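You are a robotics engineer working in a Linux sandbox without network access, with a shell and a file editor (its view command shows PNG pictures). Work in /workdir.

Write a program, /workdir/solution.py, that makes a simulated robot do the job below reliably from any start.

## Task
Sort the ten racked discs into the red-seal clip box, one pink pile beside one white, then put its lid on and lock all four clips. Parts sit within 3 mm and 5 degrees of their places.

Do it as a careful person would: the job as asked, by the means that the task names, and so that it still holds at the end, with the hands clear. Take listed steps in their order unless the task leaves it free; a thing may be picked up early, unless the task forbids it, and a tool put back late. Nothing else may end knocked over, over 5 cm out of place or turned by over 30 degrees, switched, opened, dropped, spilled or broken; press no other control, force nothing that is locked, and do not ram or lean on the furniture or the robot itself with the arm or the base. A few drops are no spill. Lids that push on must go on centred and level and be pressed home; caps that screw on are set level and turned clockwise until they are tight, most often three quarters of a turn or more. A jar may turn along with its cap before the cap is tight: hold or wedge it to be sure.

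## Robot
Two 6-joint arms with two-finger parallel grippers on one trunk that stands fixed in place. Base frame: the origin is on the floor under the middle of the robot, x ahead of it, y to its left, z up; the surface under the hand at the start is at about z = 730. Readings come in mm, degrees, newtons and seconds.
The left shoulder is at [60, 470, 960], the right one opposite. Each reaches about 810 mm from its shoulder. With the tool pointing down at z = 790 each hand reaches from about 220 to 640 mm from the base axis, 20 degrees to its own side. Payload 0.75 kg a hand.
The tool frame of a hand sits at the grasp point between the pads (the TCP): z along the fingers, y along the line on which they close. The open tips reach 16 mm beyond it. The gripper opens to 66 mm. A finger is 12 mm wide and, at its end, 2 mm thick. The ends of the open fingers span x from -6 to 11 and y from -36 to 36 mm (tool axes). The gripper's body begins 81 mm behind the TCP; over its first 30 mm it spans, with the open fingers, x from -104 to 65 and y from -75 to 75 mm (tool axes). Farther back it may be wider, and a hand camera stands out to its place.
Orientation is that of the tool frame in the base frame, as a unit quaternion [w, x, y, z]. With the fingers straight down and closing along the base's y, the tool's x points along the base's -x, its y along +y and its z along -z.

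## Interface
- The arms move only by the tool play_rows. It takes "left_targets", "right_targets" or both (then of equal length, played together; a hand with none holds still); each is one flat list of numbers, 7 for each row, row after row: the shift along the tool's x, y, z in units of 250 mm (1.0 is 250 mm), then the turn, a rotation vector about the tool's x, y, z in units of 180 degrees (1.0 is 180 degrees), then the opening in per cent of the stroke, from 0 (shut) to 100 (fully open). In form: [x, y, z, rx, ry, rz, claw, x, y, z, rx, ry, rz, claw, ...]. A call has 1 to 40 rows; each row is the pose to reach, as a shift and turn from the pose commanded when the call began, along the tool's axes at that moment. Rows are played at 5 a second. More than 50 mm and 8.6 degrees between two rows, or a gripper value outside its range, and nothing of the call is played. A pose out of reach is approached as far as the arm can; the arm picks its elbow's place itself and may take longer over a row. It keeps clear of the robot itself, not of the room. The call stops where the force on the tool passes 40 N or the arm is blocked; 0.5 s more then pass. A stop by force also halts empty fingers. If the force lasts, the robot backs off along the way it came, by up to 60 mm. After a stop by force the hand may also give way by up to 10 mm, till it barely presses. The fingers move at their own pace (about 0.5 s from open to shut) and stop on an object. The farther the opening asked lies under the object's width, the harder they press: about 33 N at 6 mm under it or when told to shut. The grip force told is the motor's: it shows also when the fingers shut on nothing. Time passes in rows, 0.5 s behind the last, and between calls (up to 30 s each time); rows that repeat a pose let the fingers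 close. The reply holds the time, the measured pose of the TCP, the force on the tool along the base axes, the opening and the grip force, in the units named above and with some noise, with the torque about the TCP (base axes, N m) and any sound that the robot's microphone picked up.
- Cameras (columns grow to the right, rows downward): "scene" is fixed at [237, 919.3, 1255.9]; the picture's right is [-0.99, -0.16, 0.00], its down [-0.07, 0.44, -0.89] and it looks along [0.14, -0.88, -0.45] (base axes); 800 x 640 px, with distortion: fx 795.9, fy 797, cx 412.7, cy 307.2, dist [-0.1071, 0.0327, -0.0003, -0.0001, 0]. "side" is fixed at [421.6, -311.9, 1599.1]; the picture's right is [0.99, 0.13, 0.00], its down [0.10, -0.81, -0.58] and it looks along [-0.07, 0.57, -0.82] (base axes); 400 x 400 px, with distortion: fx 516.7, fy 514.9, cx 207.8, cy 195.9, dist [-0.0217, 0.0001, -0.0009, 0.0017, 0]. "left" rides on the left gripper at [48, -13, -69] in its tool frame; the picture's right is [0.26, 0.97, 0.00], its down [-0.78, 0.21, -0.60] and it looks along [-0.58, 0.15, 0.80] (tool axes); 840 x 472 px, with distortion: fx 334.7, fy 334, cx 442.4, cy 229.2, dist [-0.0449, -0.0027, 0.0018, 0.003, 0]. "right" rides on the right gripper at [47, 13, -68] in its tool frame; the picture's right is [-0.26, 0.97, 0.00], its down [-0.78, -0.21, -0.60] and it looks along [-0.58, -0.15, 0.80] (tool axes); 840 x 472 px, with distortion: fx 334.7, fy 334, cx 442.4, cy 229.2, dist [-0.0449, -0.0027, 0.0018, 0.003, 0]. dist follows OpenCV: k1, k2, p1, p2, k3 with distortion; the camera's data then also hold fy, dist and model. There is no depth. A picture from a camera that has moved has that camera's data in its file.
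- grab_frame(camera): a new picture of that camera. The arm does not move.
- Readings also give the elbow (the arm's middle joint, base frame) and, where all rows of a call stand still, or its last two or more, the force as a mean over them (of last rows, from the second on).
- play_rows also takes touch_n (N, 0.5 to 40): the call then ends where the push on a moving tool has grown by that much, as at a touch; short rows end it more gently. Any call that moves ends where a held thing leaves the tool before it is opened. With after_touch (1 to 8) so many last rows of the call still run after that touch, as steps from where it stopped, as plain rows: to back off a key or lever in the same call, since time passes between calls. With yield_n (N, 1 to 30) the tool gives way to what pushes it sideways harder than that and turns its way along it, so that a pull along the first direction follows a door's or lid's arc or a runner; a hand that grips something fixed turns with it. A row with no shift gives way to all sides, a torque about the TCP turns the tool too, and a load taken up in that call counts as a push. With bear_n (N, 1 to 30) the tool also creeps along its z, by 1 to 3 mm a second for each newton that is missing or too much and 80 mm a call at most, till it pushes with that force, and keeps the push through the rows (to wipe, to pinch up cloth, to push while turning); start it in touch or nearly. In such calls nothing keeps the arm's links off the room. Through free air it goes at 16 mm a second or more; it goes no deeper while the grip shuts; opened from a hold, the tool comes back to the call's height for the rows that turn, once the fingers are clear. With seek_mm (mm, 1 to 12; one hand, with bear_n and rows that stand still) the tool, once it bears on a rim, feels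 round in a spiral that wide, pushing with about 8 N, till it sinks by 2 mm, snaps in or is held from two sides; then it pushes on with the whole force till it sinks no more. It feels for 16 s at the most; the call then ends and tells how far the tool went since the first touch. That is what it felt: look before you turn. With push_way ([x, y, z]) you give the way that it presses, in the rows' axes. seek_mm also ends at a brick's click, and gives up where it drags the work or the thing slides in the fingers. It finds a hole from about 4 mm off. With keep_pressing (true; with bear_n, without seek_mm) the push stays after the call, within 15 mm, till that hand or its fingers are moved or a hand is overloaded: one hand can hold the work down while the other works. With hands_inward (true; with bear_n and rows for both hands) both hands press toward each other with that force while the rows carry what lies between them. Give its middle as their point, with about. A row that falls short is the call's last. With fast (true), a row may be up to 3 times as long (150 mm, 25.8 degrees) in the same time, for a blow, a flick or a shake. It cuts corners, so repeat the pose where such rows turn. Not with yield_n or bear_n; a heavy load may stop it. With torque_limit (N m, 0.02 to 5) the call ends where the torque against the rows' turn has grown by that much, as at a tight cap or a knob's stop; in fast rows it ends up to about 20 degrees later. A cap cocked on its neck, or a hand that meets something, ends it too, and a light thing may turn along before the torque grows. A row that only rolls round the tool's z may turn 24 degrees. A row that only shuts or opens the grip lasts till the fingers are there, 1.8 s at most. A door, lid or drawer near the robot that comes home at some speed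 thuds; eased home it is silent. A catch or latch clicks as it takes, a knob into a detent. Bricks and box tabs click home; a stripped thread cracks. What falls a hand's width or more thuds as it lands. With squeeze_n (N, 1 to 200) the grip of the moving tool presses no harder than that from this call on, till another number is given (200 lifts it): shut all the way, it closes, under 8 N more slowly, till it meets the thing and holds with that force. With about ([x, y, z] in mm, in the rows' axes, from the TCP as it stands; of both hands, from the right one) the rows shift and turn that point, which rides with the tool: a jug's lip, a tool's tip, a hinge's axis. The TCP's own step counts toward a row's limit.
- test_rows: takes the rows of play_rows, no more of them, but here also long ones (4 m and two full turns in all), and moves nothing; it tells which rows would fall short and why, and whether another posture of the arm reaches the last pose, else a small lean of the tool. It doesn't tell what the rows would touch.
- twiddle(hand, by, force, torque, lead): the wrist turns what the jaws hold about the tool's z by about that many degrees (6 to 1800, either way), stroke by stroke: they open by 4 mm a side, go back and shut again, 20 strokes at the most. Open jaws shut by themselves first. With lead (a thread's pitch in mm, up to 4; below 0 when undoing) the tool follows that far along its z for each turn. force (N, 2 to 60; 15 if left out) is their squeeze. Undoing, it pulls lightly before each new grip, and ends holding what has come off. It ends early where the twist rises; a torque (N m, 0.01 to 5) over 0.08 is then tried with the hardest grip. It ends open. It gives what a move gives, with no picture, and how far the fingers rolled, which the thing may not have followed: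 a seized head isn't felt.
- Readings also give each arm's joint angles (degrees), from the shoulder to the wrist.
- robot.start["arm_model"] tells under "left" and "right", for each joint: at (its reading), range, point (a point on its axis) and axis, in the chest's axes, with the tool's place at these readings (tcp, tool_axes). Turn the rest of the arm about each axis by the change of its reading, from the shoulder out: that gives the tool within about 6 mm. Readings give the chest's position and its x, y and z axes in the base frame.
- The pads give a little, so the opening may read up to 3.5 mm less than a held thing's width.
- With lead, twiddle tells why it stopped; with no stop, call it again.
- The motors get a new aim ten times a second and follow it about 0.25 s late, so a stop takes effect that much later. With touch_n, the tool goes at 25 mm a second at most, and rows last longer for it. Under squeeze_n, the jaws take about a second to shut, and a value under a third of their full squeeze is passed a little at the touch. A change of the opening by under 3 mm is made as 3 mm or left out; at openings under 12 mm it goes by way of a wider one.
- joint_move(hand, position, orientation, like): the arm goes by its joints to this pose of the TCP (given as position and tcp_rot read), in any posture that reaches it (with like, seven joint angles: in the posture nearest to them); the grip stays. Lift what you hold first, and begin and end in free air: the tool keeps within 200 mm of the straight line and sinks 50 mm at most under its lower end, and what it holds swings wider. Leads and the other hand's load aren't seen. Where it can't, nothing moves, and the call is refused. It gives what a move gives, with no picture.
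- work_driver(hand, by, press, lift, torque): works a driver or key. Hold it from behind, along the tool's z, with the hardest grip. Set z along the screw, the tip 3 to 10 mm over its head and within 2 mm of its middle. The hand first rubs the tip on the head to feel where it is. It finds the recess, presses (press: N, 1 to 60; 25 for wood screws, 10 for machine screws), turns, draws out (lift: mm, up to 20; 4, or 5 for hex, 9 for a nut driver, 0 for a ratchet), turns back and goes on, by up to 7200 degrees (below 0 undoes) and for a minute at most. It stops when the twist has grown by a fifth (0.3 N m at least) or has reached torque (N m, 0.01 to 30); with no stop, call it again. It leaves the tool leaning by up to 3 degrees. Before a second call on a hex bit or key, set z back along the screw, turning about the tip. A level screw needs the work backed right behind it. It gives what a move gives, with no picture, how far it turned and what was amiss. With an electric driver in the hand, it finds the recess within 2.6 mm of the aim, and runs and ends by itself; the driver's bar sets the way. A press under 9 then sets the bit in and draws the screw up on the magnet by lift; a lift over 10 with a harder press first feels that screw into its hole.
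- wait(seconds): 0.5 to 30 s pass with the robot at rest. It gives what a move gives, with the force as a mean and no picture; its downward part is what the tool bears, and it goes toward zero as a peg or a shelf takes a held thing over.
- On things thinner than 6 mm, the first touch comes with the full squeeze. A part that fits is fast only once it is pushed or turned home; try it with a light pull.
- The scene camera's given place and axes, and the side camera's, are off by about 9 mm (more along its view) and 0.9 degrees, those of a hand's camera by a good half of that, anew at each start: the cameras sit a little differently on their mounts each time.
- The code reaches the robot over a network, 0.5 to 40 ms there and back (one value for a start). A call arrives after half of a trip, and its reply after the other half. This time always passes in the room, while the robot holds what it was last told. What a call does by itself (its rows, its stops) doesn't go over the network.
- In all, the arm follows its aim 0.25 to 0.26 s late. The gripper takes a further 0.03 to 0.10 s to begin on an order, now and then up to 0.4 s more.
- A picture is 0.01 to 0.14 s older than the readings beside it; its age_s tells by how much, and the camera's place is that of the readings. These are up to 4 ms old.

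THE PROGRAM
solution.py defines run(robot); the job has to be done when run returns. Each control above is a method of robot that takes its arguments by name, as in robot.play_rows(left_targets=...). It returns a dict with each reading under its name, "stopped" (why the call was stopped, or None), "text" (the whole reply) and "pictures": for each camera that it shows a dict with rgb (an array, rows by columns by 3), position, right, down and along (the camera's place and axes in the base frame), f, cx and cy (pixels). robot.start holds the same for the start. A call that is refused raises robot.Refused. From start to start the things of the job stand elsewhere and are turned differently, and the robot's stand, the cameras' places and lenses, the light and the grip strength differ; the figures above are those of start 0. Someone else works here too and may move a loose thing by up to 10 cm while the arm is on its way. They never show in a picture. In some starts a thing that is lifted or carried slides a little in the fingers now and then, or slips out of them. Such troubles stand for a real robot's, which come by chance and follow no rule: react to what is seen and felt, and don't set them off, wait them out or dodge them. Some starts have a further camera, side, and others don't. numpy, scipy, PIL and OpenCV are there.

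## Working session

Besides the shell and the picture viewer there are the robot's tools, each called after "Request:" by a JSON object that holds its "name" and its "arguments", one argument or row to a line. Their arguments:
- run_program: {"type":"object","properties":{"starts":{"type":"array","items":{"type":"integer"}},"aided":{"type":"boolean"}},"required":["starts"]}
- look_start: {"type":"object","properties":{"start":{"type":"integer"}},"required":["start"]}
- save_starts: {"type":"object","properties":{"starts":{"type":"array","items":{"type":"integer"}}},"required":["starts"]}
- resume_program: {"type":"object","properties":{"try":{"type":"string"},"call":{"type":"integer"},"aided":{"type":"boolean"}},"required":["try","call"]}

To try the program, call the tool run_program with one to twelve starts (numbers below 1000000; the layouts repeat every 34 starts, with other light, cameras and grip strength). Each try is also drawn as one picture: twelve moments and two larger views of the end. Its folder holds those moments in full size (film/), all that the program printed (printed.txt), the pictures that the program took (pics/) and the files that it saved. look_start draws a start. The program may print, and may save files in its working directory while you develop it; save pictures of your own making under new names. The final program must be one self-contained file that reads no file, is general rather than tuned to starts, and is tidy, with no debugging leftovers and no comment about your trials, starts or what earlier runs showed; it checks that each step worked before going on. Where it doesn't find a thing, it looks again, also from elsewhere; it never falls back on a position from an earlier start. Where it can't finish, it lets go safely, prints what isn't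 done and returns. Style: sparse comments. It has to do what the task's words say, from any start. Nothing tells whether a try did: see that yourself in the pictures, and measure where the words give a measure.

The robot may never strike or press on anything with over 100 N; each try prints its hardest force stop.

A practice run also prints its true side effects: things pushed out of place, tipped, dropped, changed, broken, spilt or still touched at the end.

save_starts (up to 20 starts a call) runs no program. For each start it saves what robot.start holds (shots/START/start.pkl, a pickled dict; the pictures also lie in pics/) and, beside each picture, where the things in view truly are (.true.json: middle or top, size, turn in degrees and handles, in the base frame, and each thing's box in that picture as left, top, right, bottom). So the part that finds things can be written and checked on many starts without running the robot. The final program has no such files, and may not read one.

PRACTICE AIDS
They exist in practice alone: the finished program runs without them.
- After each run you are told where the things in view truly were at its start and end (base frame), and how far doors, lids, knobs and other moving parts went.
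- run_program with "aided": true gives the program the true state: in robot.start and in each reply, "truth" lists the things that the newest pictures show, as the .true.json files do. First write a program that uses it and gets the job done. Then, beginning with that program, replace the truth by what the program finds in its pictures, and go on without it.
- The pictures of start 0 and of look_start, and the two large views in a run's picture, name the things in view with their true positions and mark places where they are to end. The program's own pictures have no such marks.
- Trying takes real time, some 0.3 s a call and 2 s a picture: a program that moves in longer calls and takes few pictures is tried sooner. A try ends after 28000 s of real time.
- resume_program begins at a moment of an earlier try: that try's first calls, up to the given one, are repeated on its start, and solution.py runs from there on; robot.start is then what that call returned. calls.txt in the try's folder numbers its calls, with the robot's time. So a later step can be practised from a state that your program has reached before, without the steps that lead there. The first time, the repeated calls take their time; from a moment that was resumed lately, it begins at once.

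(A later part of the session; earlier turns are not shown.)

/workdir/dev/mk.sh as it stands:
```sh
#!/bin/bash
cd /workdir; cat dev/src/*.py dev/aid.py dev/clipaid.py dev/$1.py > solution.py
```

```bash
cd /workdir; sed -n 331,740p dev/src/60_job.py
```

```text
    def slide(self, thing, reachable):
        """Slides a thing, by both fingertips on its top, to where reachable() holds."""
        world, move = self.world, self.least_move(thing, reachable)
        spots = [(0, 0, -2)] if thing is world.lid else [(0, y, RACK[2]) for y in (-18, 18, -54, 54)]
        grips = [level(*spot, yaw) @ DOWN @ shift(*-TIP) for spot in spots for yaw in range(0, 360, 30)]
        options = [(0, [thing.pose @ G, shift(*move) @ thing.pose @ G, up(45) @ thing.pose @ G], G) for G in grips]
        room = Room(world, [thing, *(t for t in world.loose if t.parent is thing)])
        choices = [(*best, arm) for arm in self.arms.values() if (best := choose(arm, room, options, 40))]
        if not choices:
            raise Trouble(f"no arm reaches the {thing.kind}")
        _, grip, arm = min(choices, key=lambda choice: choice[0])
        self.arrive(arm, lambda: up(45) @ thing.pose @ grip, thing, 40)
        start, force = thing.pose, -10 * Z + 4 * unit(move)
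        self.straight(arm, start @ grip, step=6)
        commands = [arm.bearing(shift(*share * move) @ start @ grip, force) for share in np.linspace(0, 1, 10)]
        self.push(arm, commands, [40] * len(commands))
        self.check_move(arm, thing, move)

    # Discs

    def pile_frame(self, colour):
        """The frame on top of a pile, with x toward its end of the box."""
        return spin(0, 0, PILE_END[colour]) @ shift(PILE_X, 0, BOX_FLOOR + DISC_PITCH * self.counts[colour])

    def plan_pick(self, arm, room, disc, plans=PICKS):
        options, seated, drawn = [], disc.drawn(0), up(45) @ disc.drawn(30)
        for plan in plans:
            G = disc_grip(seated, *plan)
            options.append((abs(plan[1]) / 15 + max(abs(plan[1]) - 40, 0) / 6, [G, up(75) @ G, disc_grip(drawn, *plan)], plan))
        return choose(arm, room, options, PICKING, need=3)

    def plan_lay(self, arm, colour, held):
        pile, options = self.world.box.pose @ self.pile_frame(colour), []
        for plan in itertools.product((0, -15, 15, -30, 30), range(0, 41, 8), (0, 180)):
            poses = [disc_release(pile, h, *plan) @ inv(held) for h in (75, 0)]
            poses += [letting_down(pile, slope, *plan) for slope in (63 - plan[1], 16)]
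            options.append((abs(plan[0]) / 3 + abs(plan[1] - 26) / 6, poses, plan))
        return choose(arm, Room(self.world), options, (2, 6, LOWERING, LOWERING), need=2, ample=7)

    def plan_discs(self):
        """The best way to each racked disc that is within reach, as (cost, arm, disc, plan), the easiest first."""
        world, choices, room = self.world, [], Room(self.world)
        lays = {(arm, colour): self.plan_lay(arm, colour, shift(*TIP + (DISC_R - BITE) * Z))
                for arm in self.arms.values() for colour in self.counts}
        for disc in world.racked:
            ways = []
            for arm in self.arms.values():
                pick, lay = self.plan_pick(arm, room, disc), lays[arm, disc.colour]
                if pick:
                    ways.append((pick[0] + (lay[0] if lay else 30) + 4 * (arm is not self.last), arm, disc, pick[1]))
            choices += sorted(ways, key=lambda way: way[0])[:1]
        return sorted(choices, key=lambda choice: choice[0])

    def within_reach(self, rack):
        room = Room(self.world)
        return all(any(self.plan_pick(arm, room, disc) for arm in self.arms.values())
                   for disc in self.world.racked if disc.rack is rack)

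    def take_disc(self, arm):
        self.grip(arm, 0, 4)
        centre = (inv(arm.pose) @ self.world.disc.pose)[:3, 3] * (1, 0, 1)
        self.world.place(self.world.disc, shift(*centre), (1.5, 0.4, 1.0, 0.6, 0.01, 0.6), arm)

    def reach_disc(self, arm, disc, plan):
        """Brings the open fingers to either side of a racked disc."""
        world = self.world
        self.last, world.current = arm, disc
        world.place(world.disc, disc.seat, (1.5, 1, 0.5, 1.5, 0.01, 0.8), disc.rack)

        def goal(height=75):
            tip = apply(disc_grip(world.disc.pose, *plan), TIP) + height * Z
            return pose(disc_grip(disc.drawn(0), *plan)[:3, :3], tip) @ shift(*-TIP)

        self.arrive(arm, goal, disc.rack, PICKING, world.disc)
        self.approach(arm, goal, (28, 0), [world.disc, disc.rack])

    def next_disc(self):
        """Picks the easiest disc, but keeps one in each rack till last, to draw the rack along by if need be."""
        racked, choices = self.world.racked, [choice[1:] for choice in self.plan_discs()]
        for i, (arm, disc, plan) in enumerate(choices):
            spare = any(other.rack is disc.rack for _, other, _ in choices[:i])
            if spare or sum(other.rack is disc.rack for other in racked) == 1:
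                return self.pick_disc(arm, disc, plan)
        if choices:
            return self.drag(*choices[0])
        return self.slide(racked[0].rack, lambda: self.within_reach(racked[0].rack))

    def pick_disc(self, arm, disc, plan):
        world = self.world
        self.reach_disc(arm, disc, plan)
        self.take_disc(arm)
        world.racked.remove(disc)
        hold = inv(disc.drawn(0)) @ arm.pose
        self.straight(arm, *[disc.drawn(height) @ hold for height in (5, 10, 15, 21, 30)], step=10, rest=0)
        self.rise(arm, 45, step=20, rest=2)
        if world.disc not in self.look(arm) and arm.opening < 0.1:
            world.racked.append(disc)
            world.drop_disc()
            raise Trouble("the fingers came up empty")

    def hand_over(self, giver):
        """Passes the disc to the other hand, in the air between the two."""
        world, choices = self.world, []
        taker = next(arm for arm in self.arms.values() if arm is not giver)
        sign, room = np.sign(giver.shoulder[1]), Room(world)
        held = shift(*world.disc.local[:3, 3])
        for y, yaw in itertools.product((-40, 0, 40), (-15, 0, 15)):
            centre = level(360, y, 930, 90 + yaw)
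            gives = [(0, [T], T) for T in (centre @ spin(0, 60 * sign, 0) @ spin(0, 0, flip) @ DOWN @ inv(held)
                                           for flip in (0, 180))]
            takes = [(0, [G, G @ up(-70)], G) for G in (disc_grip(centre, 0, -60 * sign),
                                                        disc_grip(centre, 180, 60 * sign))]
            give, take = choose(giver, room, gives, 26), choose(taker, room, takes, 30)
            if give and take:
                choices.append((give[0] + take[0], give[1], take[1]))
        if not choices:
            raise Trouble("the hands cannot meet")
        _, give, take = min(choices, key=lambda choice: choice[0])
        grip = inv(give @ world.disc.local) @ take
        self.travel(giver, give)
        self.look(giver)

        def goal(back):
            return world.disc.pose @ grip @ up(-back)

        self.go(taker, goal(70), 30)
        self.look(taker)
        self.approach(taker, goal, (30, 0), [world.disc])
        self.take_disc(taker)
        self.grip(giver, 26)
        self.straight(giver, giver.pose @ up(-60), step=12)
        self.look(taker)

    def lay_disc(self):
        world = self.world
        arm, colour = world.disc.parent, world.current.colour
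        best = self.plan_lay(arm, colour, world.disc.local)
        if not best:
            return self.hand_over(arm)

        def goal(height=75):
            return disc_release(world.box.pose @ self.pile_frame(colour), height, *best[1]) @ inv(world.disc.local)

        self.arrive(arm, goal, world.box)
        if world.current.colour != colour:
            return
        self.approach(arm, goal, (20, 0), [world.box, *world.piles.values()])
        R, (way, tilt, flip) = arm.pose[:3, :3], best[1]
        pile = world.box.pose @ self.pile_frame(colour)
        aside = shift(np.clip(TIP[0] - world.disc.local[0, 3], -4, 4), 0, 0)
        rise = DISC_PITCH * (max(self.counts.values()) - self.counts[colour])
        slopes = np.linspace(74 - tilt, np.degrees(np.arcsin((13 + rise) / (2 * DISC_R))), 6)
        top = self.pile_frame(colour) @ up(DISC_T / 2) @ spin(90, 0, 0)
        self.grip(arm, LOOSE, 2)
        self.counts[colour] += 1
        world.place(world.disc, inv(world.box.pose) @ leaning(pile, way, 90 - slopes[-1]) @ up(DISC_R), LEANING, world.box)
        with contextlib.suppress(Trouble):
            # The fingers open wide only once they are away from the end wall.
            self.straight(arm, letting_down(pile, slopes[0], way, tilt, flip, LOOSE, 14) @ aside, step=6, rest=0)
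            self.straight(arm, *[letting_down(pile, slope, way, tilt, flip) @ aside for slope in slopes[1:]],
                          step=6, opening=LOWERING)
            self.steer_disc(arm, pile @ spin(0, 0, way))
        world.drop_disc()
        world.place(world.piles[colour], top, (3, 0.2, 3, 0.2, 0.01, 0.2), world.box)
        back = arm.pose @ up(-14)
        self.straight(arm, back, step=5, rest=0)
        self.straight(arm, lifted(arm, back, 60, 0.15 * arm.stretched), step=20)
        self.check_piles(arm, R)

    def check_piles(self, arm, R):
        """Looks into the box, from several sides if need be, and notes the piles that are not in their places."""
        world = self.world
        self.astray = [colour for colour, count in self.counts.items() if count]
        for yaw in (0, 50, -50):
            self.sight(arm, world.box, turn(yaw * Z) @ R, STROKE)
            self.astray = [c for c in self.astray if world.piles[c].count < 10 or world.piles[c].share < 0.35]
            if not self.astray:
                return

    def steer_disc(self, arm, pile):
        """Rolls a disc that leans on the finger along the end wall, till it is over the middle of its pile."""
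        world = self.world
        pile = inv(world.box.pose) @ pile
        for _ in range(3):
            if arm.stretched or world.disc not in self.look(arm):
                return
            frame = world.box.pose @ pile
            disc, finger = ((inv(frame) @ T)[1, 3] for T in (world.disc.pose, arm.pose @ shift(*TIP)))
            move = np.clip(-2 * disc, 2 * (disc - finger - 6), 2 * (disc - finger + 6))
            if abs(disc) < 0.7 or move * disc > -0.5:
                return
            self.straight(arm, shift(*move * frame[:3, 1]) @ arm.pose, step=2, rest=2)
            world.place(world.disc, shift(*move / 2 * pile[:3, 1]) @ world.disc.local, 0.6 * LEANING, world.box)

    # Lid

    def lid_seat(self, half_turn):
        return self.world.box.pose @ spin(0, 0, half_turn) @ up(LID_ON_BOX)

    def lid_misfit(self):
        """How far the lid's highest corner lies above its seat."""
        corners = grid((-1, 1), (-1, 1), (0,)) * (*LID - 5, 1)
        return apply(self.world.lid.pose, corners)[:, 2].max() - TABLE - LID_ON_BOX

    def plan_seating(self, arm, room, held):
        corner, options = np.sign(apply(inv(held), TIP)[:2]), []
        for half_turn in (0, 180):
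            low, high = (self.lid_seat(half_turn) @ hooked(corner, h, 0) @ inv(held) for h in (3, 20))
            options.append((0, [low, high, up(35) @ high], (half_turn, corner)))
        return choose(arm, room, options, PINCHING)

    def plan_lid(self, arm):
        world, options = self.world, []
        rooms = Room(world, [world.lid, world.box]), Room(world, [world.lid])
        for plan in itertools.product((1, -1), (1, -1), (90, -90), range(-30, 31, 10)):
            grip = lid_grip(*plan)
            cost = abs(plan[3]) / 3 + 8 * (inv(grip)[1, 3] * arm.given_mount[1, 3] > 0)
            G = world.lid.pose @ grip
            pick = choose(arm, rooms[int(world.lid.height < TABLE + BOX[2])], [(cost, [G, up(50) @ G], 0)], PINCHING)
            lay = pick and self.plan_seating(arm, rooms[0], inv(grip))
            if lay:
                options.append((pick[0] + lay[0], arm, plan))
        return options

    def pick_lid(self):
        world = self.world
        options = [option for arm in self.arms.values() for option in self.plan_lid(arm)]
        if not options:
            raise Trouble("no arm reaches both the lid and the box")
        _, arm, plan = min(options, key=lambda option: option[0])

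        def goal(height=50):
            return up(height) @ world.lid.pose @ lid_grip(*plan)

        self.arrive(arm, goal, world.lid, PINCHING)
        self.approach(arm, goal, (24, 9), [world.lid])
        for height in (5, 2, 0):
            self.nudge(arm, goal(height), within=0.3, tries=1)
        self.send(arm, [arm.command] * 6, [23, 20, 17, 0, 0, 0])
        if not 8 < arm.opening < 20:
            self.grip(arm, PINCHING)
            raise Trouble("the fingers missed the lid's ridge")
        if world.lid.height == TABLE + LID_ON_BLOCK:
            world.block_pose = world.lid.pose @ up(-LID_ON_BLOCK)
        self.lid_slides(arm)
        world.box.tracked = True
        self.rise(arm, 15, step=4, rest=0)
        self.rise(arm, 40, step=10, rest=2)
        self.look(arm)

    def lid_slides(self, arm):
        """The lid is in the fingers, and may have turned about the pinch."""
        world = self.world
        local = inv(arm.pose) @ world.lid.pose
        world.place(world.lid, local, (0.3,) * 6, arm)
        A = adjoint(shift(*-TIP) @ local)
        world.cover[world.block[world.lid], world.block[world.lid]] += A @ np.diag(np.square((1.5, 0.8, 0.6, 4, 4, 3))) @ A.T

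    def lay_lid(self):
        """Hooks the lid's far corner over the rim, draws it back against the box and lets the rest down."""
        world = self.world
        arm = world.lid.parent
        best = self.plan_seating(arm, Room(world, [world.box]), world.lid.local)
        if not best:
            raise Trouble("the box is out of the arm's reach")
        half_turn, corner = best[1]

        def goal(lift, height=20, pull=-3.5):
            return up(lift) @ self.lid_seat(half_turn) @ hooked(corner, height, pull) @ inv(world.lid.local)

        before = world.box.pose
        for yaw in (0, 40, -40, 80):
            seen = self.sight(arm, world.box, turn(yaw * Z) @ goal(0, 3)[:3, :3])
            if world.lid in seen and world.lid.share > 0.85:
                break
            world.doubt(world.lid, 0.5 * SLIDING["lid"])
        if gap(before, world.box.pose)[0] > 10:
            raise Trouble("the box has moved")
        self.travel(arm, goal(35))
        self.look(arm)
        self.approach(arm, goal, (16,))
        self.snaps = 0
        for stage in ((8, 20, -3.5), (0, 20, -3.5), (0, 20, 3), (0, 12, 3.7), (0, 7, 4.2), (0, 3, 4.5)):
            self.straight(arm, goal(*stage), step=3)
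            self.nudge(arm, goal(*stage), within=0.8, tries=1)
        self.grip(arm, PINCHING - 2)
        world.place(world.lid, self.lid_seat(half_turn) @ shift(*3.5 * corner, 1), (3, 3, 3, 2, 2, 2))
        world.doubt(world.box, 4 * RESTING)
        world.lid.height, world.box.tracked = TABLE + LID_ON_BOX, False
        for pile in world.piles.values():
            pile.tracked = False
        self.rise(arm, 40, step=8)
        if not self.lid_seated(arm) and not any(self.rub_lid(arm, radius) for radius in (4, 6)):
            raise Trouble("the lid is not seated")
        self.lid_on = True
        world.place(world.lid, level(*world.lid.pose[:2, 3], world.lid.height, heading(world.lid.pose)), RESTING)
        world.place(world.box, up(-LID_ON_BOX), parent=world.lid)

    def lid_seated(self, arm):
        """The lid snaps as it drops over the rim, and then lies low and level."""
        for yaw in (0, 60):
            self.sight(arm, self.world.lid, turn(yaw * Z) @ arm.pose[:3, :3], STROKE)
        return self.lid_misfit() < (2.2 if self.snaps else 0.5)

    def rub_lid(self, arm, radius):
        """Circles a lid that rests on the rim under both fingertips. Returns whether that has seated it."""
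        world = self.world
        grips = [level(0, 0, -1, yaw) @ DOWN @ shift(*-TIP) for yaw in (90, -90)]

        def middle():
            off = (heading(world.box.pose) - heading(world.lid.pose) + 90) % 180 - 90
            return level(*world.lid.pose[:2, 3], TABLE + LID_ON_BOX, heading(world.lid.pose)), np.clip(off, -4, 4)

        options = [(0, [middle()[0] @ G, up(45) @ middle()[0] @ G], G) for G in grips]
        best = choose(arm, Room(world, [world.lid, world.box]), options, 60)
        if not best or self.lid_misfit() > 9:
            return False
        self.arrive(arm, lambda: up(45) @ middle()[0] @ best[1], world.lid, 60)
        (L, off), angles = middle(), np.radians(np.arange(0, 720, 20))
        self.straight(arm, up(2) @ L @ best[1], step=6)
        circles = [level(radius * np.cos(a), radius * np.sin(a), 0, off + 0.75 * radius * np.sin(2.5 * a)) for a in angles]
        for part in ([np.eye(4)] * 3, circles[:18], circles[18:] + [np.eye(4)] * 2):
            self.push(arm, [arm.bearing(L @ T @ best[1], -4 * Z) for T in part], [60] * len(part))
        self.rise(arm, 45, step=9)
        world.doubt(world.lid, (3, 3, 2, 1, 1, 2))
        return self.lid_seated(arm)

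    # Clips

    def plan_clips(self):
        """Ways to lock the open clips, as (cost, arm, clip, plan)."""
        world, choices = self.world, []
        L, room = world.lid.pose, Room(world, [world.lid, world.box])
        for arm, k in itertools.product(self.arms.values(), (k for k in self.open_clips if self.tries[k] < CLIP_TRIES)):
            spread, options = FLAP_HALF[k % 2] - 22, []
            for plan in itertools.product((-48, -38), (0, -spread, spread), (90, -90), range(-40, 41, 10)):
                (first, wide), (last, narrow) = (straddle(k, outer, *plan) for outer in (FLAP_ARC[0], FLAP_ARC[-1]))
                cost = (48 + plan[0]) / 10 + abs(plan[1]) / 8 + abs(plan[3]) / 5
                options.append((cost, [L @ last @ up(-45), L @ last, L @ first, up(45) @ L @ first], plan))
            best = choose(arm, room, options, (50, 50, 62, 62))
            if best:
                choices.append((best[0] + 4 * (arm is not self.last) + 20 * self.tries[k], arm, k, best[1]))
        return choices

    def squeeze_flap(self, arm, k, plan):
        """One finger holds the lid down while the other folds the flap and squeezes it. Returns whether it clicked."""
        L, clicks = self.world.lid.pose, self.clicks
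        outward = (L @ spin(0, 0, 90 * k))[:3, 0]

        def stage(outer, inner, press):
            grip, width = straddle(k, outer, inner, *plan[1:])
            return arm.bearing(L @ grip, -press * (Z + (12 - outer[0]) / 90 * outward)), width

        commands, widths = zip(*(stage(outer, plan[0], press) for outer, press in
                                 zip(FLAP_ARC[:1] * 2 + FLAP_ARC, (5, 10, 14, 17, 20, 20, 20, 20))))
        with contextlib.suppress(Trouble):
            self.push(arm, commands + commands[-1:] * 3, [*widths, *widths[-1] - np.array([3, 6, 6])])
            for depth, press in ((20, 22), (21.5, 24), (22.5, 25)):
                if self.clicks == clicks:
                    inner = 2 - np.sqrt(max(arm.opening, 32) ** 2 - (depth - 2) ** 2)
                    command = stage((2, -depth), inner, press)[0]
                    self.push(arm, [(arm.command + command) / 2] + [command] * 2, [arm.opening - 6.5] * 3)
        # Opening the fingers now would jerk the box and scatter the piles.
        with contextlib.suppress(Trouble):
            self.push(arm, np.linspace(arm.command, arm.bearing(arm.pose, 0 * Z), 7)[1:], [arm.asked] * 6)
        return self.clicks > clicks

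    def lock_clip(self):
        world, choices = self.world, self.plan_clips()
        if not choices:
            return self.slide(world.lid, self.plan_clips)
        _, arm, k, plan = min(choices, key=lambda choice: choice[0])
        self.last = arm
        grip, width = straddle(k, FLAP_ARC[0], *plan)

        def goal(height=45):
            return up(height) @ world.lid.pose @ grip

        self.arrive(arm, goal, world.lid, width)
        self.approach(arm, goal, (24,), [world.lid])
        self.straight(arm, goal(0), step=4)
        self.tries[k] += 1
        self.inspected = False
        world.doubt(world.lid, 4 * RESTING)
        if self.squeeze_flap(arm, k, plan):
            self.open_clips.remove(k)
        self.straight(arm, arm.pose @ up(-45), step=9)
        self.look(arm)
        if k in self.open_clips:
            raise Trouble("a clip did not click")

    def inspect(self):
        """Looks down on the box to see that no flap has sprung open again."""
        world, arm, hazes = self.world, self.last, {k: [] for k in range(4)}
        for yaw in (0, 60, -60, 120, -120):
            self.sight(arm, world.lid, turn(yaw * Z) @ DOWN[:3, :3], STROKE)
            for k, seen in hazes.items():
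                haze = flap_haze(self.view, world.lid.pose, k, world.wall.pose)
                seen += [] if haze is None else [haze]
            if min(map(len, hazes.values())) >= 2:
                break
        for k, seen in hazes.items():
            if sum(haze > 0.18 for haze in seen) >= max(2, len(seen) / 2):
                self.open_clips.add(k)
                self.tries[k] = max(self.tries[k], CLIP_TRIES - 2)
        self.inspected = True


def run(robot):
    Job(robot).work()
```

```bash
cd /workdir; cat dev/src/*.py > solution.py; time python3 dev/smoke.py 0 11 19 29 2>&1 | tail -30; cat dev/aid.py dev/clipaid.py dev/full.py dev/p1.py
```

```text
0 calls 409 t=443 cpu=6 {'pink': 6, 'white': 4} True [] []
11 calls 419 t=492 cpu=7 {'pink': 6, 'white': 4} True [] [array([-34.,   0.])]
19 calls 408 t=493 cpu=7 {'pink': 5, 'white': 5} True [] [array([9., 0.]), array([-16.,   0.]), array([16.,  0.])]
29 calls 489 t=605 cpu=6 {'pink': 6, 'white': 4} True [] []


import re,pickle,time,sys,types,os,traceback
np.set_printoptions(precision=1,suppress=True,linewidth=200)
_m=types.ModuleType('sol'); sys.modules['sol']=_m
def _register():
    for _n,_c in list(globals().items()):
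        if isinstance(_c,type) and _c.__module__ in(__name__,'sol','builtins') and _n in('Arm','World','Thing','Disc','Job','Dbg','E','View','Trouble'):
            _c.__module__='sol'; setattr(_m,_n,_c)
_log=open('log.txt','w',buffering=1)
def log(*a): print(*a,file=_log)
def truth(rep):
    t=rep.get('truth',[]); return t['things'] if isinstance(t,dict) else t
class Proxy:
    def __init__(s,r,n=0): s._r=r; s.n=n; s.t=0; s.pic=0; s.reply=r.start; s.things=[]; s.known={re.sub(r'[-\d.]+','',l)[:25] for l in r.start['text'].split('\n')}
    def __getattr__(s,k):
        a=getattr(s._r,k)
        if k in('start','Refused'): return a
        def call(*x,**kw):
            s.n+=1; rep=a(*x,**kw); s.reply=rep; s.t=rep.get("time_s",s.t)
            if k=='grab_frame': s.things=truth(rep); s.pic+=1
            extra=[l[:200] for l in rep['text'].split('\n') if 'heard' in l or re.sub(r'[-\d.]+','',l)[:25] not in s.known]
            s.known|={re.sub(r'[-\d.]+','',l)[:25] for l in extra}
            if extra or rep['stopped']: log(f'   #{s.n}',k,rep['stopped'],extra)
            return rep
        return call
def mark(view,world,name,seen=()):
    im=(255*(np.clip(view.rgb[:,:,::-1],0,255)/255.)**.7).astype(np.uint8).copy()
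    for t in world.things:
        if t.local is None or not t.tracked: continue
        uv=view.pixels(apply(t.pose,world.outline(view,t).points))
        for p in uv[view.shows(uv)] if len(uv) else ():
            if abs(p).max()<2000: cv2.circle(im,(int(p[0]*16),int(p[1]*16)),12,(0,255,0) if t in seen else (0,0,255),-1,cv2.LINE_AA,4)
    cv2.imwrite(name+'.jpg',im,[1,88])
def terr(T,t): return np.r_[T[:2,3]-t['centre'][:2],(heading(T)-t['yaw']+90)%180-90]
class Done(Exception): pass
class Dbg(Job):
    def lid_misfit(s):
        m=super().lid_misfit(); log('  misfit',np.round(m,1),untwist(inv(s.world.box.pose)@s.world.lid.pose),[(t['centre'],t['yaw'],t['tilt']) for t in s.robot.things if t['name'].startswith('red-seal')]); return m
    most=7; stop_at=None
    def names(s):
        w=s.world; return {w.racks[0]:'r0',w.racks[1]:'r1',w.box:'box',w.lid:'lid',w.disc:'disc',w.piles['pink']:'P',w.piles['white']:'W',w.wall:'wall'}
    def save(s,name):
        r=s.robot; s.robot=None; v=s.__dict__.pop('view',None); s.pic=r.pic; s.truth=r.things; _register(); pickle.dump(s,open(name+'.pkl','wb')); s.robot=r; s.view=v
    def look(s,arm,*a,**k):
        s.save(f'l{s.robot.n+1:04d}')
        s.ln=s.robot.n+1; b=arm.pose; t=time.process_time(); seen=super().look(arm,*a,**k); t=time.process_time()-t; s.report(arm,b,seen,t); return seen
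    def watch_disc(s):
        w=s.world; n=s.robot.n+1; th=s.robot.things; b=w.disc.local.copy(); pic=Job.picture; vs=[]
        def p(name): vs.append(pic(s,name)); return vs[-1]
        s.picture=p; super().watch_disc(); del s.picture
        if not vs: return
        mark(vs[0],w,f'w{n:04d}',[t for t in w.things if t.share>.55]); s.robot.things=th
        log(f'  scene#{n}',' '.join(f'{s.names()[x]}:{x.count}/{x.visible}' for x in [*w.loose,w.disc]),'slide',w.disc.local[:3,3]-b[:3,3])
    def report(s,arm,b,seen,t):
        w=s.world; n=s.ln; mark(s.view,w,f'v{n:04d}',seen); N=s.names()
        o=f'  #{n} {arm.side[0]} t{t:.1f} o{arm.opening:.1f} corr{arm.pose[:3,3]-b[:3,3]} '+' '.join(f"{'' if x in seen else '!'}{N[x]}:{x.count}/{x.visible}" for x in w.things if x.local is not None and x.tracked and (x.visible>=10 or x in seen))
        for x,nm in((w.box,'red-seal clip box'),(w.lid,'red-seal lid')):
            for tr in s.robot.things:
                if tr['name']==nm and x.local is not None and x in seen: o+=f' E{N[x]}{terr(x.pose,tr)}'
        if isinstance(w.disc.parent,Arm): o+=f' held{untwist(w.disc.local)[:4]}'
        B=s.true_box()
        if isinstance(w.disc.parent,Arm) and B is not None and norm(w.disc.pose[:2,3]-B[:2,3])<100:
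            e=(inv(w.box.pose)@w.disc.pose)[:3,3]; ds=[apply(inv(B),t['centre']) for t in s.robot.things if t['name']=='greeting disc']
            if ds: o+=f' inbox{e} err{e-min(ds,key=lambda d:norm(d-e))}'
        if w.disc.parent is w.box and B is not None:
            e=w.disc.local[:3,3]; ds=[(apply(inv(B),t['centre']),t['tilt']) for t in s.robot.things if t['name']=='greeting disc' and 3<t['tilt']<177 and t['centre'][2]<765]
            o+=f' LEAN{e} slope{np.degrees(np.arccos(abs(w.disc.pose[2,1]))):.0f} finger{apply(inv(w.box.pose)@arm.pose,TIP)[1]:.1f} true'+' '.join(f'{p}T{t}' for p,t in ds)
        if isinstance(w.lid.parent,Arm): o+=f' heldlid{w.lid.local[:3,3]} tilt{np.degrees(w.lid.pose[2,:2])}'
        log(o)
    def next_step(s):
        f=super().next_step()
        if f is None: return None
        if f.__name__==s.stop_at: s.save(f's{s.robot.n:04d}'); log('stop',s.robot.n); raise Done()
        def step():
            r=s.robot; s.save(f's{r.n:04d}')
            w=s.world
            log(f'== #{r.n} {f.__name__} t={r.t:.0f} wall={w.wall.pose[0,3]:.0f},{w.wall.pose[1,3]:.0f},{heading(w.wall.pose):.1f},s{w.wall_score:.0f}',' '.join(f'{d.red/max(d.weight,1):.2f}' for d in w.racked+[w.current]*bool(w.current)))
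            try: f()
            except Trouble as e:
                log('TROUBLE',e); s.nt=getattr(s,'nt',0)+1
                if s.nt>=s.most: raise Done()
                raise
            s.after(f.__name__)
        return step
    def true_box(s):
        B=[t for t in s.robot.things if t['name']=='red-seal clip box']
        if not B or s.world.box.local is None: return None
        B=level(*B[0]['centre'][:2],TABLE,B[0]['yaw'])
        return B@spin(0,0,180) if B[:,0]@s.world.box.pose[:,0]<0 else B
    def plan_lay(s,arm,colour,held):
        b=super().plan_lay(arm,colour,held)
        if s.world.disc.parent is arm: log('  plan',colour,b)
        return b
    def after(s,name):
        w=s.world; B=s.true_box()
        if name=='lay_disc' and B is not None:
            ds=[(apply(inv(B),t['centre']),t['tilt']) for t in s.robot.things if t['name']=='greeting disc']
            log('  true piles',' '.join(f'{p}'+('' if t in(0,180) else f'T{t}') for p,t in sorted(ds,key=lambda d:(d[0][0]>0,d[0][2])) if abs(p[0])<75 and abs(p[1])<50))
        if name=='lay_disc': log('  est piles',[p.local[:2,3] for p in w.piles.values() if p.local is not None],'ASTRAY'*len(s.astray))
def revive(robot,path):
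    _register(); j=pickle.load(open(path,'rb')); j.robot=Proxy(robot,int(path[-8:-4])); return j
def guarded(f):
    try: f()
    except Done: pass
    except Exception: log(traceback.format_exc()); print(traceback.format_exc()[-900:])
def flaps(j): return ' '.join(f"{t['name'][8:11]}{t['now']:.1f}" for t in j.robot.things if 'dot' in t['name'])
def state(j,arm,k,what):
    rep=j.robot.last
    v=j.picture(arm.side); mark(v,j.world,f'v{j.robot.n:04d}'); w=j.world
    F=inv(w.lid.pose@spin(0,0,90*k)@shift(HINGE[k%2],0,0))@arm.pose
    tips=sorted((apply(F,TIP+s*arm.opening/2*Y) for s in(1,-1)),key=lambda p:p[0])
    log(f'  #{j.robot.n}',what,f"o{arm.opening:.1f} g{rep[arm.side+'_grasp_force']:.0f} f{arm.force@(w.lid.pose@spin(0,0,90*k))[:3,:3]} in{tips[0][::2]} out{tips[1][::2]} roll{np.degrees(np.arcsin(-F[0,2])):.1f}",flaps(j),[(t['centre'],t['tilt']) for t in j.robot.things if t['name'].startswith('red-seal')])


def run(robot):
    guarded(Dbg(Proxy(robot)).work)
class E(Dbg):
    def take(s,reply): super().take(reply); a=s.arms['left']; log(reply['text'][:900] if reply['stopped'] else '',a.joints,a.command,a.force,a.pose[:3,3])
def run(robot):
    j=revive(robot,'/workdir/runs/060_start108/l0319.pkl'); j.__class__=E; j.robot.n=318; a=j.arms['left']; j.look(a)
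    d=j.world.current; G=up(75)@disc_grip(d.drawn(0),180,-70)
    P=route(a,j.room(a),a.aim(G),20)
    for i,q in enumerate(P):
        try: j.follow(a,[q],rest=2)
        except Trouble as e: log('T',e); break
        finally:
            if i>=2: robot.grab_frame(camera='scene')
real	0m27.060s
user	0m31.974s
sys	0m0.141s
```

```bash
cd /workdir; dev/mk.sh full; wc -l solution.py
```

```text
2083 solution.py
```

Request:
{"name": "run_program", "arguments": {
  "starts": [134,113,104,131,150,151],
  "aided": true
}}

```text
start 134: the program ran to its end; ended at 729 s after 577 calls; force stops 0; side effects: none; picture: runs/064_start134/film.png
truly, at the start (base frame, mm): red-seal clip box middle [296.0, 59.0, 760.0], turned -103.0 degrees; greeting disc middle [293.0, 236.0, 775.0], turned -58.0 degrees; greeting disc middle [323.0, 255.0, 775.0], turned -58.0 degrees; greeting disc middle [354.0, 274.0, 775.0], turned -58.0 degrees; greeting disc middle [384.0, 294.0, 775.0], turned -58.0 degrees; greeting disc middle [415.0, 313.0, 775.0], turned -58.0 degrees; greeting disc middle [260.0, -111.0, 775.0], turned -92.0 degrees; greeting disc middle [296.0, -112.0, 775.0], turned -92.0 degrees; greeting disc middle [332.0, -113.0, 775.0], turned -92.0 degrees; greeting disc middle [368.0, -114.0, 775.0], turned -92.0 degrees; greeting disc middle [404.0, -115.0, 775.0], turned -92.0 degrees; red-seal lid middle [450.0, 84.0, 776.0], turned -99.0 degrees; red lid four-dot clip middle [386.0, 94.0, 780.0], turned to 0.0 degrees (shut 90.0, open 0.0); red lid three-dot clip middle [464.0, 176.0, 780.0], turned to 0.0 degrees (shut 90.0, open 0.0); lid block middle [450.0, 84.0, 752.0], turned -99.0 degrees; disc rack middle [354.0, 274.0,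 744.0], turned -58.0 degrees
truly, at the end (base frame, mm): red-seal clip box middle [292.0, 66.0, 760.0], turned -101.0 degrees; greeting disc middle [300.0, 100.0, 733.0], turned -22.0 degrees; greeting disc middle [281.0, 32.0, 733.0], turned -4.0 degrees; greeting disc middle [300.0, 100.0, 736.0], turned -23.0 degrees; greeting disc middle [299.0, 100.0, 734.0], turned -24.0 degrees; greeting disc middle [282.0, 32.0, 735.0], turned -4.0 degrees; greeting disc middle [283.0, 32.0, 737.0], turned -24.0 degrees; greeting disc middle [299.0, 100.0, 737.0], turned 8.0 degrees; greeting disc middle [285.0, 31.0, 736.0], turned -37.0 degrees; greeting disc middle [298.0, 100.0, 739.0], turned 7.0 degrees; greeting disc middle [298.0, 100.0, 740.0], turned 19.0 degrees; red-seal lid middle [292.0, 66.0, 792.0], turned -101.0 degrees; disc rack middle [354.0, 278.0, 744.0], turned -57.0 degrees; red lid three-dot clip middle [307.0, 148.0, 785.0], turned to 90.0 degrees (shut 90.0, open 0.0)
truly, parts that move: red lid four-dot clip turns from 90 (shut) to 0 (open) degrees: 0 at the start, 0 to 90 on the way, 90 at the end; red lid three-dot clip turns from 90 (shut) to 0 (open) degrees: 0 at the start, 0 to 90 on the way, 90 at the end; red lid one-dot clip turns from 90 (shut) to 0 (open) degrees: 0 at the start, 0 to 90 on the way, 90 at the end; red lid two-dot clip turns from 90 (shut) to 0 (open) degrees: 0 at the start, 0 to 90 on the way, 90 at the end

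start 113: the program ran to its end; ended at 697 s after 551 calls; force stops 0; side effects: none; picture: runs/064_start113/film.png
truly, at the start (base frame, mm): red-seal clip box middle [365.0, 33.0, 760.0], turned 25.0 degrees; greeting disc middle [292.0, 302.0, 775.0], turned -111.0 degrees; greeting disc middle [325.0, 289.0, 775.0], turned -111.0 degrees; greeting disc middle [359.0, 276.0, 775.0], turned -111.0 degrees; greeting disc middle [392.0, 263.0, 775.0], turned -111.0 degrees; greeting disc middle [426.0, 250.0, 775.0], turned -111.0 degrees; greeting disc middle [434.0, -159.0, 775.0], turned -88.0 degrees; greeting disc middle [470.0, -157.0, 775.0], turned -88.0 degrees; greeting disc middle [506.0, -156.0, 775.0], turned -88.0 degrees; greeting disc middle [542.0, -154.0, 775.0], turned -88.0 degrees; greeting disc middle [578.0, -153.0, 775.0], turned -88.0 degrees; red-seal lid middle [542.0, 19.0, 776.0], turned -93.0 degrees; red lid four-dot clip middle [477.0, 22.0, 780.0], turned to 0.0 degrees (shut 90.0, open 0.0); disc rack middle [359.0, 276.0, 744.0], turned -111.0 degrees; red lid three-dot clip middle [546.0, 111.0, 780.0], turned to 0.0 degrees (shut 90.0, open 0.0); disc rack middle [506.0, -156.0, 744.0], turned -88.0 degrees
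truly, at the end (base frame, mm): red-seal clip box middle [359.0, 33.0, 760.0], turned 24.0 degrees; greeting disc middle [390.0, 49.0, 734.0], turned -72.0 degrees; greeting disc middle [326.0, 20.0, 733.0], turned -54.0 degrees; greeting disc middle [390.0, 49.0, 736.0], turned -73.0 degrees; greeting disc middle [390.0, 49.0, 733.0], turned -72.0 degrees; greeting disc middle [326.0, 20.0, 735.0], turned -57.0 degrees; greeting disc middle [327.0, 18.0, 737.0], turned 108.0 degrees; greeting disc middle [390.0, 49.0, 740.0], turned -71.0 degrees; greeting disc middle [328.0, 17.0, 736.0], turned -58.0 degrees; greeting disc middle [390.0, 48.0, 737.0], turned -83.0 degrees; greeting disc middle [390.0, 49.0, 739.0], turned 121.0 degrees; red-seal lid middle [359.0, 33.0, 792.0], turned -156.0 degrees; disc rack middle [359.0, 274.0, 744.0], turned -111.0 degrees
truly, parts that move: red lid four-dot clip turns from 90 (shut) to 0 (open) degrees: 0 at the start, 0 to 90 on the way, 90 at the end; red lid three-dot clip turns from 90 (shut) to 0 (open) degrees: 0 at the start, 0 to 90 on the way, 90 at the end; red lid one-dot clip turns from 90 (shut) to 0 (open) degrees: 0 at the start, 0 to 90 on the way, 90 at the end; red lid two-dot clip turns from 90 (shut) to 0 (open) degrees: 0 at the start, 0 to 90 on the way, 90 at the end

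start 104: the program ran to its end; ended at 836 s after 601 calls; force stops 0; side effects: none; picture: runs/064_start104/film.png
truly, at the start (base frame, mm): red-seal clip box middle [442.0, 104.0, 760.0], turned -79.0 degrees; greeting disc middle [416.0, 279.0, 775.0], turned -72.0 degrees; greeting disc middle [450.0, 290.0, 775.0], turned -72.0 degrees; greeting disc middle [484.0, 301.0, 775.0], turned -72.0 degrees; greeting disc middle [519.0, 311.0, 775.0], turned -72.0 degrees; greeting disc middle [553.0, 322.0, 775.0], turned -72.0 degrees; greeting disc middle [456.0, -69.0, 775.0], turned -124.0 degrees; greeting disc middle [486.0, -89.0, 775.0], turned -124.0 degrees; greeting disc middle [516.0, -109.0, 775.0], turned -124.0 degrees; greeting disc middle [546.0, -128.0, 775.0], turned -124.0 degrees; greeting disc middle [576.0, -148.0, 775.0], turned -124.0 degrees; red-seal lid middle [577.0, 119.0, 776.0], turned -79.0 degrees; disc rack middle [516.0, -109.0, 744.0], turned -124.0 degrees; red lid four-dot clip middle [513.0, 107.0, 780.0], turned to 0.0 degrees (shut 90.0, open 0.0); red lid three-dot clip middle [560.0, 210.0, 780.0], turned to 0.0 degrees (shut 90.0, open 0.0); disc rack middle [484.0, 301.0, 744.0], turned -72.0 degrees
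truly, at the end (base frame, mm): red-seal clip box middle [437.0, 109.0, 760.0], turned -78.0 degrees; greeting disc middle [428.0, 144.0, 736.0], turned 5.0 degrees; greeting disc middle [444.0, 74.0, 735.0], turned 20.0 degrees; greeting disc middle [429.0, 144.0, 733.0], turned -160.0 degrees; greeting disc middle [430.0, 144.0, 734.0], turned 5.0 degrees; greeting disc middle [443.0, 75.0, 733.0], turned 20.0 degrees; greeting disc middle [443.0, 75.0, 736.0], turned 151.0 degrees; greeting disc middle [428.0, 144.0, 739.0], turned -125.0 degrees; greeting disc middle [444.0, 75.0, 737.0], turned 151.0 degrees; greeting disc middle [429.0, 144.0, 737.0], turned -126.0 degrees; greeting disc middle [430.0, 145.0, 740.0], turned -131.0 degrees; red-seal lid middle [437.0, 109.0, 792.0], turned -77.0 degrees; red lid three-dot clip middle [418.0, 190.0, 785.0], turned to 90.0 degrees (shut 90.0, open 0.0); disc rack middle [483.0, 301.0, 744.0], turned -74.0 degrees
truly, parts that move: red lid four-dot clip turns from 90 (shut) to 0 (open) degrees: 0 at the start, 0 to 90 on the way, 90 at the end; red lid three-dot clip turns from 90 (shut) to 0 (open) degrees: 0 at the start, 0 to 90 on the way, 90 at the end; red lid one-dot clip turns from 90 (shut) to 0 (open) degrees: 0 at the start, 0 to 90 on the way, 90 at the end; red lid two-dot clip turns from 90 (shut) to 0 (open) degrees: 0 at the start, 0 to 90 on the way, 90 at the end

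start 131: the program ran to its end; ended at 918 s after 661 calls; force stops 0; side effects: none; picture: runs/064_start131/film.png
truly, at the start (base frame, mm): red-seal clip box middle [419.0, 150.0, 760.0], turned -92.0 degrees; greeting disc middle [412.0, 322.0, 775.0], turned -97.0 degrees; greeting disc middle [448.0, 318.0, 775.0], turned -97.0 degrees; greeting disc middle [484.0, 313.0, 775.0], turned -97.0 degrees; greeting disc middle [519.0, 308.0, 775.0], turned -97.0 degrees; greeting disc middle [555.0, 304.0, 775.0], turned -97.0 degrees; greeting disc middle [428.0, -75.0, 775.0], turned -120.0 degrees; greeting disc middle [460.0, -93.0, 775.0], turned -120.0 degrees; greeting disc middle [491.0, -110.0, 775.0], turned -120.0 degrees; greeting disc middle [522.0, -128.0, 775.0], turned -120.0 degrees; greeting disc middle [553.0, -146.0, 775.0], turned -120.0 degrees; red-seal lid middle [585.0, 96.0, 776.0], turned -88.0 degrees; disc rack middle [491.0, -110.0, 744.0], turned -120.0 degrees; red lid four-dot clip middle [520.0, 94.0, 780.0], turned to 0.0 degrees (shut 90.0, open 0.0); disc rack middle [484.0, 313.0, 744.0], turned -97.0 degrees; red lid one-dot clip middle [588.0, 4.0, 780.0], turned to 0.0 degrees (shut 90.0, open 0.0)
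truly, at the end (base frame, mm): red-seal clip box middle [417.0, 154.0, 760.0], turned -89.0 degrees; greeting disc middle [413.0, 187.0, 736.0], turned -171.0 degrees; greeting disc middle [412.0, 118.0, 733.0], turned 10.0 degrees; greeting disc middle [411.0, 187.0, 737.0], turned -172.0 degrees; greeting disc middle [412.0, 188.0, 734.0], turned -172.0 degrees; greeting disc middle [413.0, 118.0, 734.0], turned 173.0 degrees; greeting disc middle [413.0, 119.0, 740.0], turned 128.0 degrees; greeting disc middle [413.0, 185.0, 738.0], turned -127.0 degrees; greeting disc middle [412.0, 118.0, 736.0], turned 142.0 degrees; greeting disc middle [409.0, 184.0, 740.0], turned -145.0 degrees; greeting disc middle [411.0, 190.0, 741.0], turned -141.0 degrees; red-seal lid middle [417.0, 154.0, 792.0], turned -89.0 degrees; red lid three-dot clip middle [416.0, 237.0, 785.0], turned to 90.0 degrees (shut 90.0, open 0.0); disc rack middle [484.0, 313.0, 744.0], turned -98.0 degrees; red lid four-dot clip middle [361.0, 153.0, 785.0], turned to 90.0 degrees (shut 90.0, open 0.0)
truly, parts that move: red lid four-dot clip turns from 90 (shut) to 0 (open) degrees: 0 at the start, 0 to 90 on the way, 90 at the end; red lid one-dot clip turns from 90 (shut) to 0 (open) degrees: 0 at the start, 0 to 90 on the way, 90 at the end; red lid three-dot clip turns from 90 (shut) to 0 (open) degrees: 0 at the start, 0 to 90 on the way, 90 at the end; red lid two-dot clip turns from 90 (shut) to 0 (open) degrees: 0 at the start, 0 to 90 on the way, 90 at the end
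Trying again: the fingers missed the lid's ridge

start 150: the program ran to its end; ended at 725 s after 539 calls; force stops 0; side effects: none; picture: runs/064_start150/film.png
truly, at the start (base frame, mm): red-seal clip box middle [324.0, 28.0, 760.0], turned 53.0 degrees; greeting disc middle [350.0, 302.0, 775.0], turned -118.0 degrees; greeting disc middle [381.0, 285.0, 775.0], turned -118.0 degrees; greeting disc middle [413.0, 268.0, 775.0], turned -118.0 degrees; greeting disc middle [445.0, 251.0, 775.0], turned -118.0 degrees; greeting disc middle [477.0, 235.0, 775.0], turned -118.0 degrees; greeting disc middle [253.0, -128.0, 775.0], turned -97.0 degrees; greeting disc middle [289.0, -133.0, 775.0], turned -97.0 degrees; greeting disc middle [325.0, -138.0, 775.0], turned -97.0 degrees; greeting disc middle [360.0, -142.0, 775.0], turned -97.0 degrees; greeting disc middle [396.0, -147.0, 775.0], turned -97.0 degrees; red-seal lid middle [514.0, 71.0, 776.0], turned -91.0 degrees; disc rack middle [325.0, -138.0, 744.0], turned -97.0 degrees; red lid four-dot clip middle [449.0, 71.0, 780.0], turned to 0.0 degrees (shut 90.0, open 0.0); red lid three-dot clip middle [515.0, 163.0, 780.0], turned to 0.0 degrees (shut 90.0, open 0.0); disc rack middle [413.0, 268.0, 744.0], turned -118.0 degrees
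truly, at the end (base frame, mm): red-seal clip box middle [320.0, 36.0, 760.0], turned 59.0 degrees; greeting disc middle [336.0, 67.0, 734.0], turned 157.0 degrees; greeting disc middle [298.0, 7.0, 733.0], turned -24.0 degrees; greeting disc middle [337.0, 66.0, 736.0], turned 158.0 degrees; greeting disc middle [335.0, 67.0, 733.0], turned 158.0 degrees; greeting disc middle [298.0, 7.0, 735.0], turned 140.0 degrees; greeting disc middle [298.0, 7.0, 737.0], turned -26.0 degrees; greeting disc middle [336.0, 67.0, 737.0], turned 4.0 degrees; greeting disc middle [297.0, 8.0, 736.0], turned 169.0 degrees; greeting disc middle [337.0, 66.0, 739.0], turned -39.0 degrees; greeting disc middle [336.0, 66.0, 740.0], turned -39.0 degrees; red-seal lid middle [320.0, 36.0, 792.0], turned -121.0 degrees; disc rack middle [417.0, 267.0, 744.0], turned -117.0 degrees
truly, parts that move: red lid four-dot clip turns from 90 (shut) to 0 (open) degrees: 0 at the start, 0 to 90 on the way, 90 at the end; red lid three-dot clip turns from 90 (shut) to 0 (open) degrees: 0 at the start, 0 to 90 on the way, 90 at the end; red lid one-dot clip turns from 90 (shut) to 0 (open) degrees: 0 at the start, 0 to 90 on the way, 90 at the end; red lid two-dot clip turns from 90 (shut) to 0 (open) degrees: 0 at the start, 0 to 90 on the way, 90 at the end

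start 151: the program ran to its end; ended at 637 s after 485 calls; force stops 0; side effects: none; picture: runs/064_start151/film.png
truly, at the start (base frame, mm): red-seal clip box middle [336.0, 266.0, 760.0], turned 180.0 degrees; greeting disc middle [237.0, 403.0, 775.0], turned -97.0 degrees; greeting disc middle [272.0, 399.0, 775.0], turned -97.0 degrees; greeting disc middle [308.0, 395.0, 775.0], turned -97.0 degrees; greeting disc middle [344.0, 390.0, 775.0], turned -97.0 degrees; greeting disc middle [380.0, 386.0, 775.0], turned -97.0 degrees; greeting disc middle [331.0, -4.0, 775.0], turned -91.0 degrees; greeting disc middle [367.0, -5.0, 775.0], turned -91.0 degrees; greeting disc middle [403.0, -5.0, 775.0], turned -91.0 degrees; greeting disc middle [439.0, -6.0, 775.0], turned -91.0 degrees; greeting disc middle [475.0, -7.0, 775.0], turned -91.0 degrees; red-seal lid middle [512.0, 190.0, 776.0], turned -94.0 degrees; disc rack middle [403.0, -5.0, 744.0], turned -91.0 degrees; red lid one-dot clip middle [505.0, 98.0, 780.0], turned to 0.0 degrees (shut 90.0, open 0.0); red lid four-dot clip middle [447.0, 195.0, 780.0], turned to 0.0 degrees (shut 90.0, open 0.0); disc rack middle [308.0, 395.0, 744.0], turned -97.0 degrees
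truly, at the end (base frame, mm): red-seal clip box middle [339.0, 258.0, 760.0], turned 177.0 degrees; greeting disc middle [374.0, 257.0, 734.0], turned -99.0 degrees; greeting disc middle [304.0, 261.0, 736.0], turned -85.0 degrees; greeting disc middle [374.0, 257.0, 733.0], turned -101.0 degrees; greeting disc middle [375.0, 257.0, 736.0], turned -101.0 degrees; greeting disc middle [304.0, 261.0, 733.0], turned -86.0 degrees; greeting disc middle [304.0, 260.0, 735.0], turned -96.0 degrees; greeting disc middle [374.0, 256.0, 737.0], turned -88.0 degrees; greeting disc middle [304.0, 261.0, 737.0], turned -94.0 degrees; greeting disc middle [374.0, 257.0, 739.0], turned -79.0 degrees; greeting disc middle [375.0, 256.0, 740.0], turned -70.0 degrees; red-seal lid middle [339.0, 258.0, 792.0], turned -3.0 degrees; red lid two-dot clip middle [342.0, 313.0, 785.0], turned to 90.0 degrees (shut 90.0, open 0.0); disc rack middle [307.0, 395.0, 744.0], turned -96.0 degrees; red lid three-dot clip middle [257.0, 263.0, 785.0], turned to 90.0 degrees (shut 90.0, open 0.0); red lid one-dot clip middle [422.0, 254.0, 785.0], turned to 90.0 degrees (shut 90.0, open 0.0)
truly, parts that move: red lid one-dot clip turns from 90 (shut) to 0 (open) degrees: 0 at the start, 0 to 90 on the way, 90 at the end; red lid four-dot clip turns from 90 (shut) to 0 (open) degrees: 0 at the start, 0 to 90 on the way, 90 at the end; red lid three-dot clip turns from 90 (shut) to 0 (open) degrees: 0 at the start, 0 to 90 on the way, 90 at the end; red lid two-dot clip turns from 90 (shut) to 0 (open) degrees: 0 at the start, 0 to 90 on the way, 90 at the end
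```

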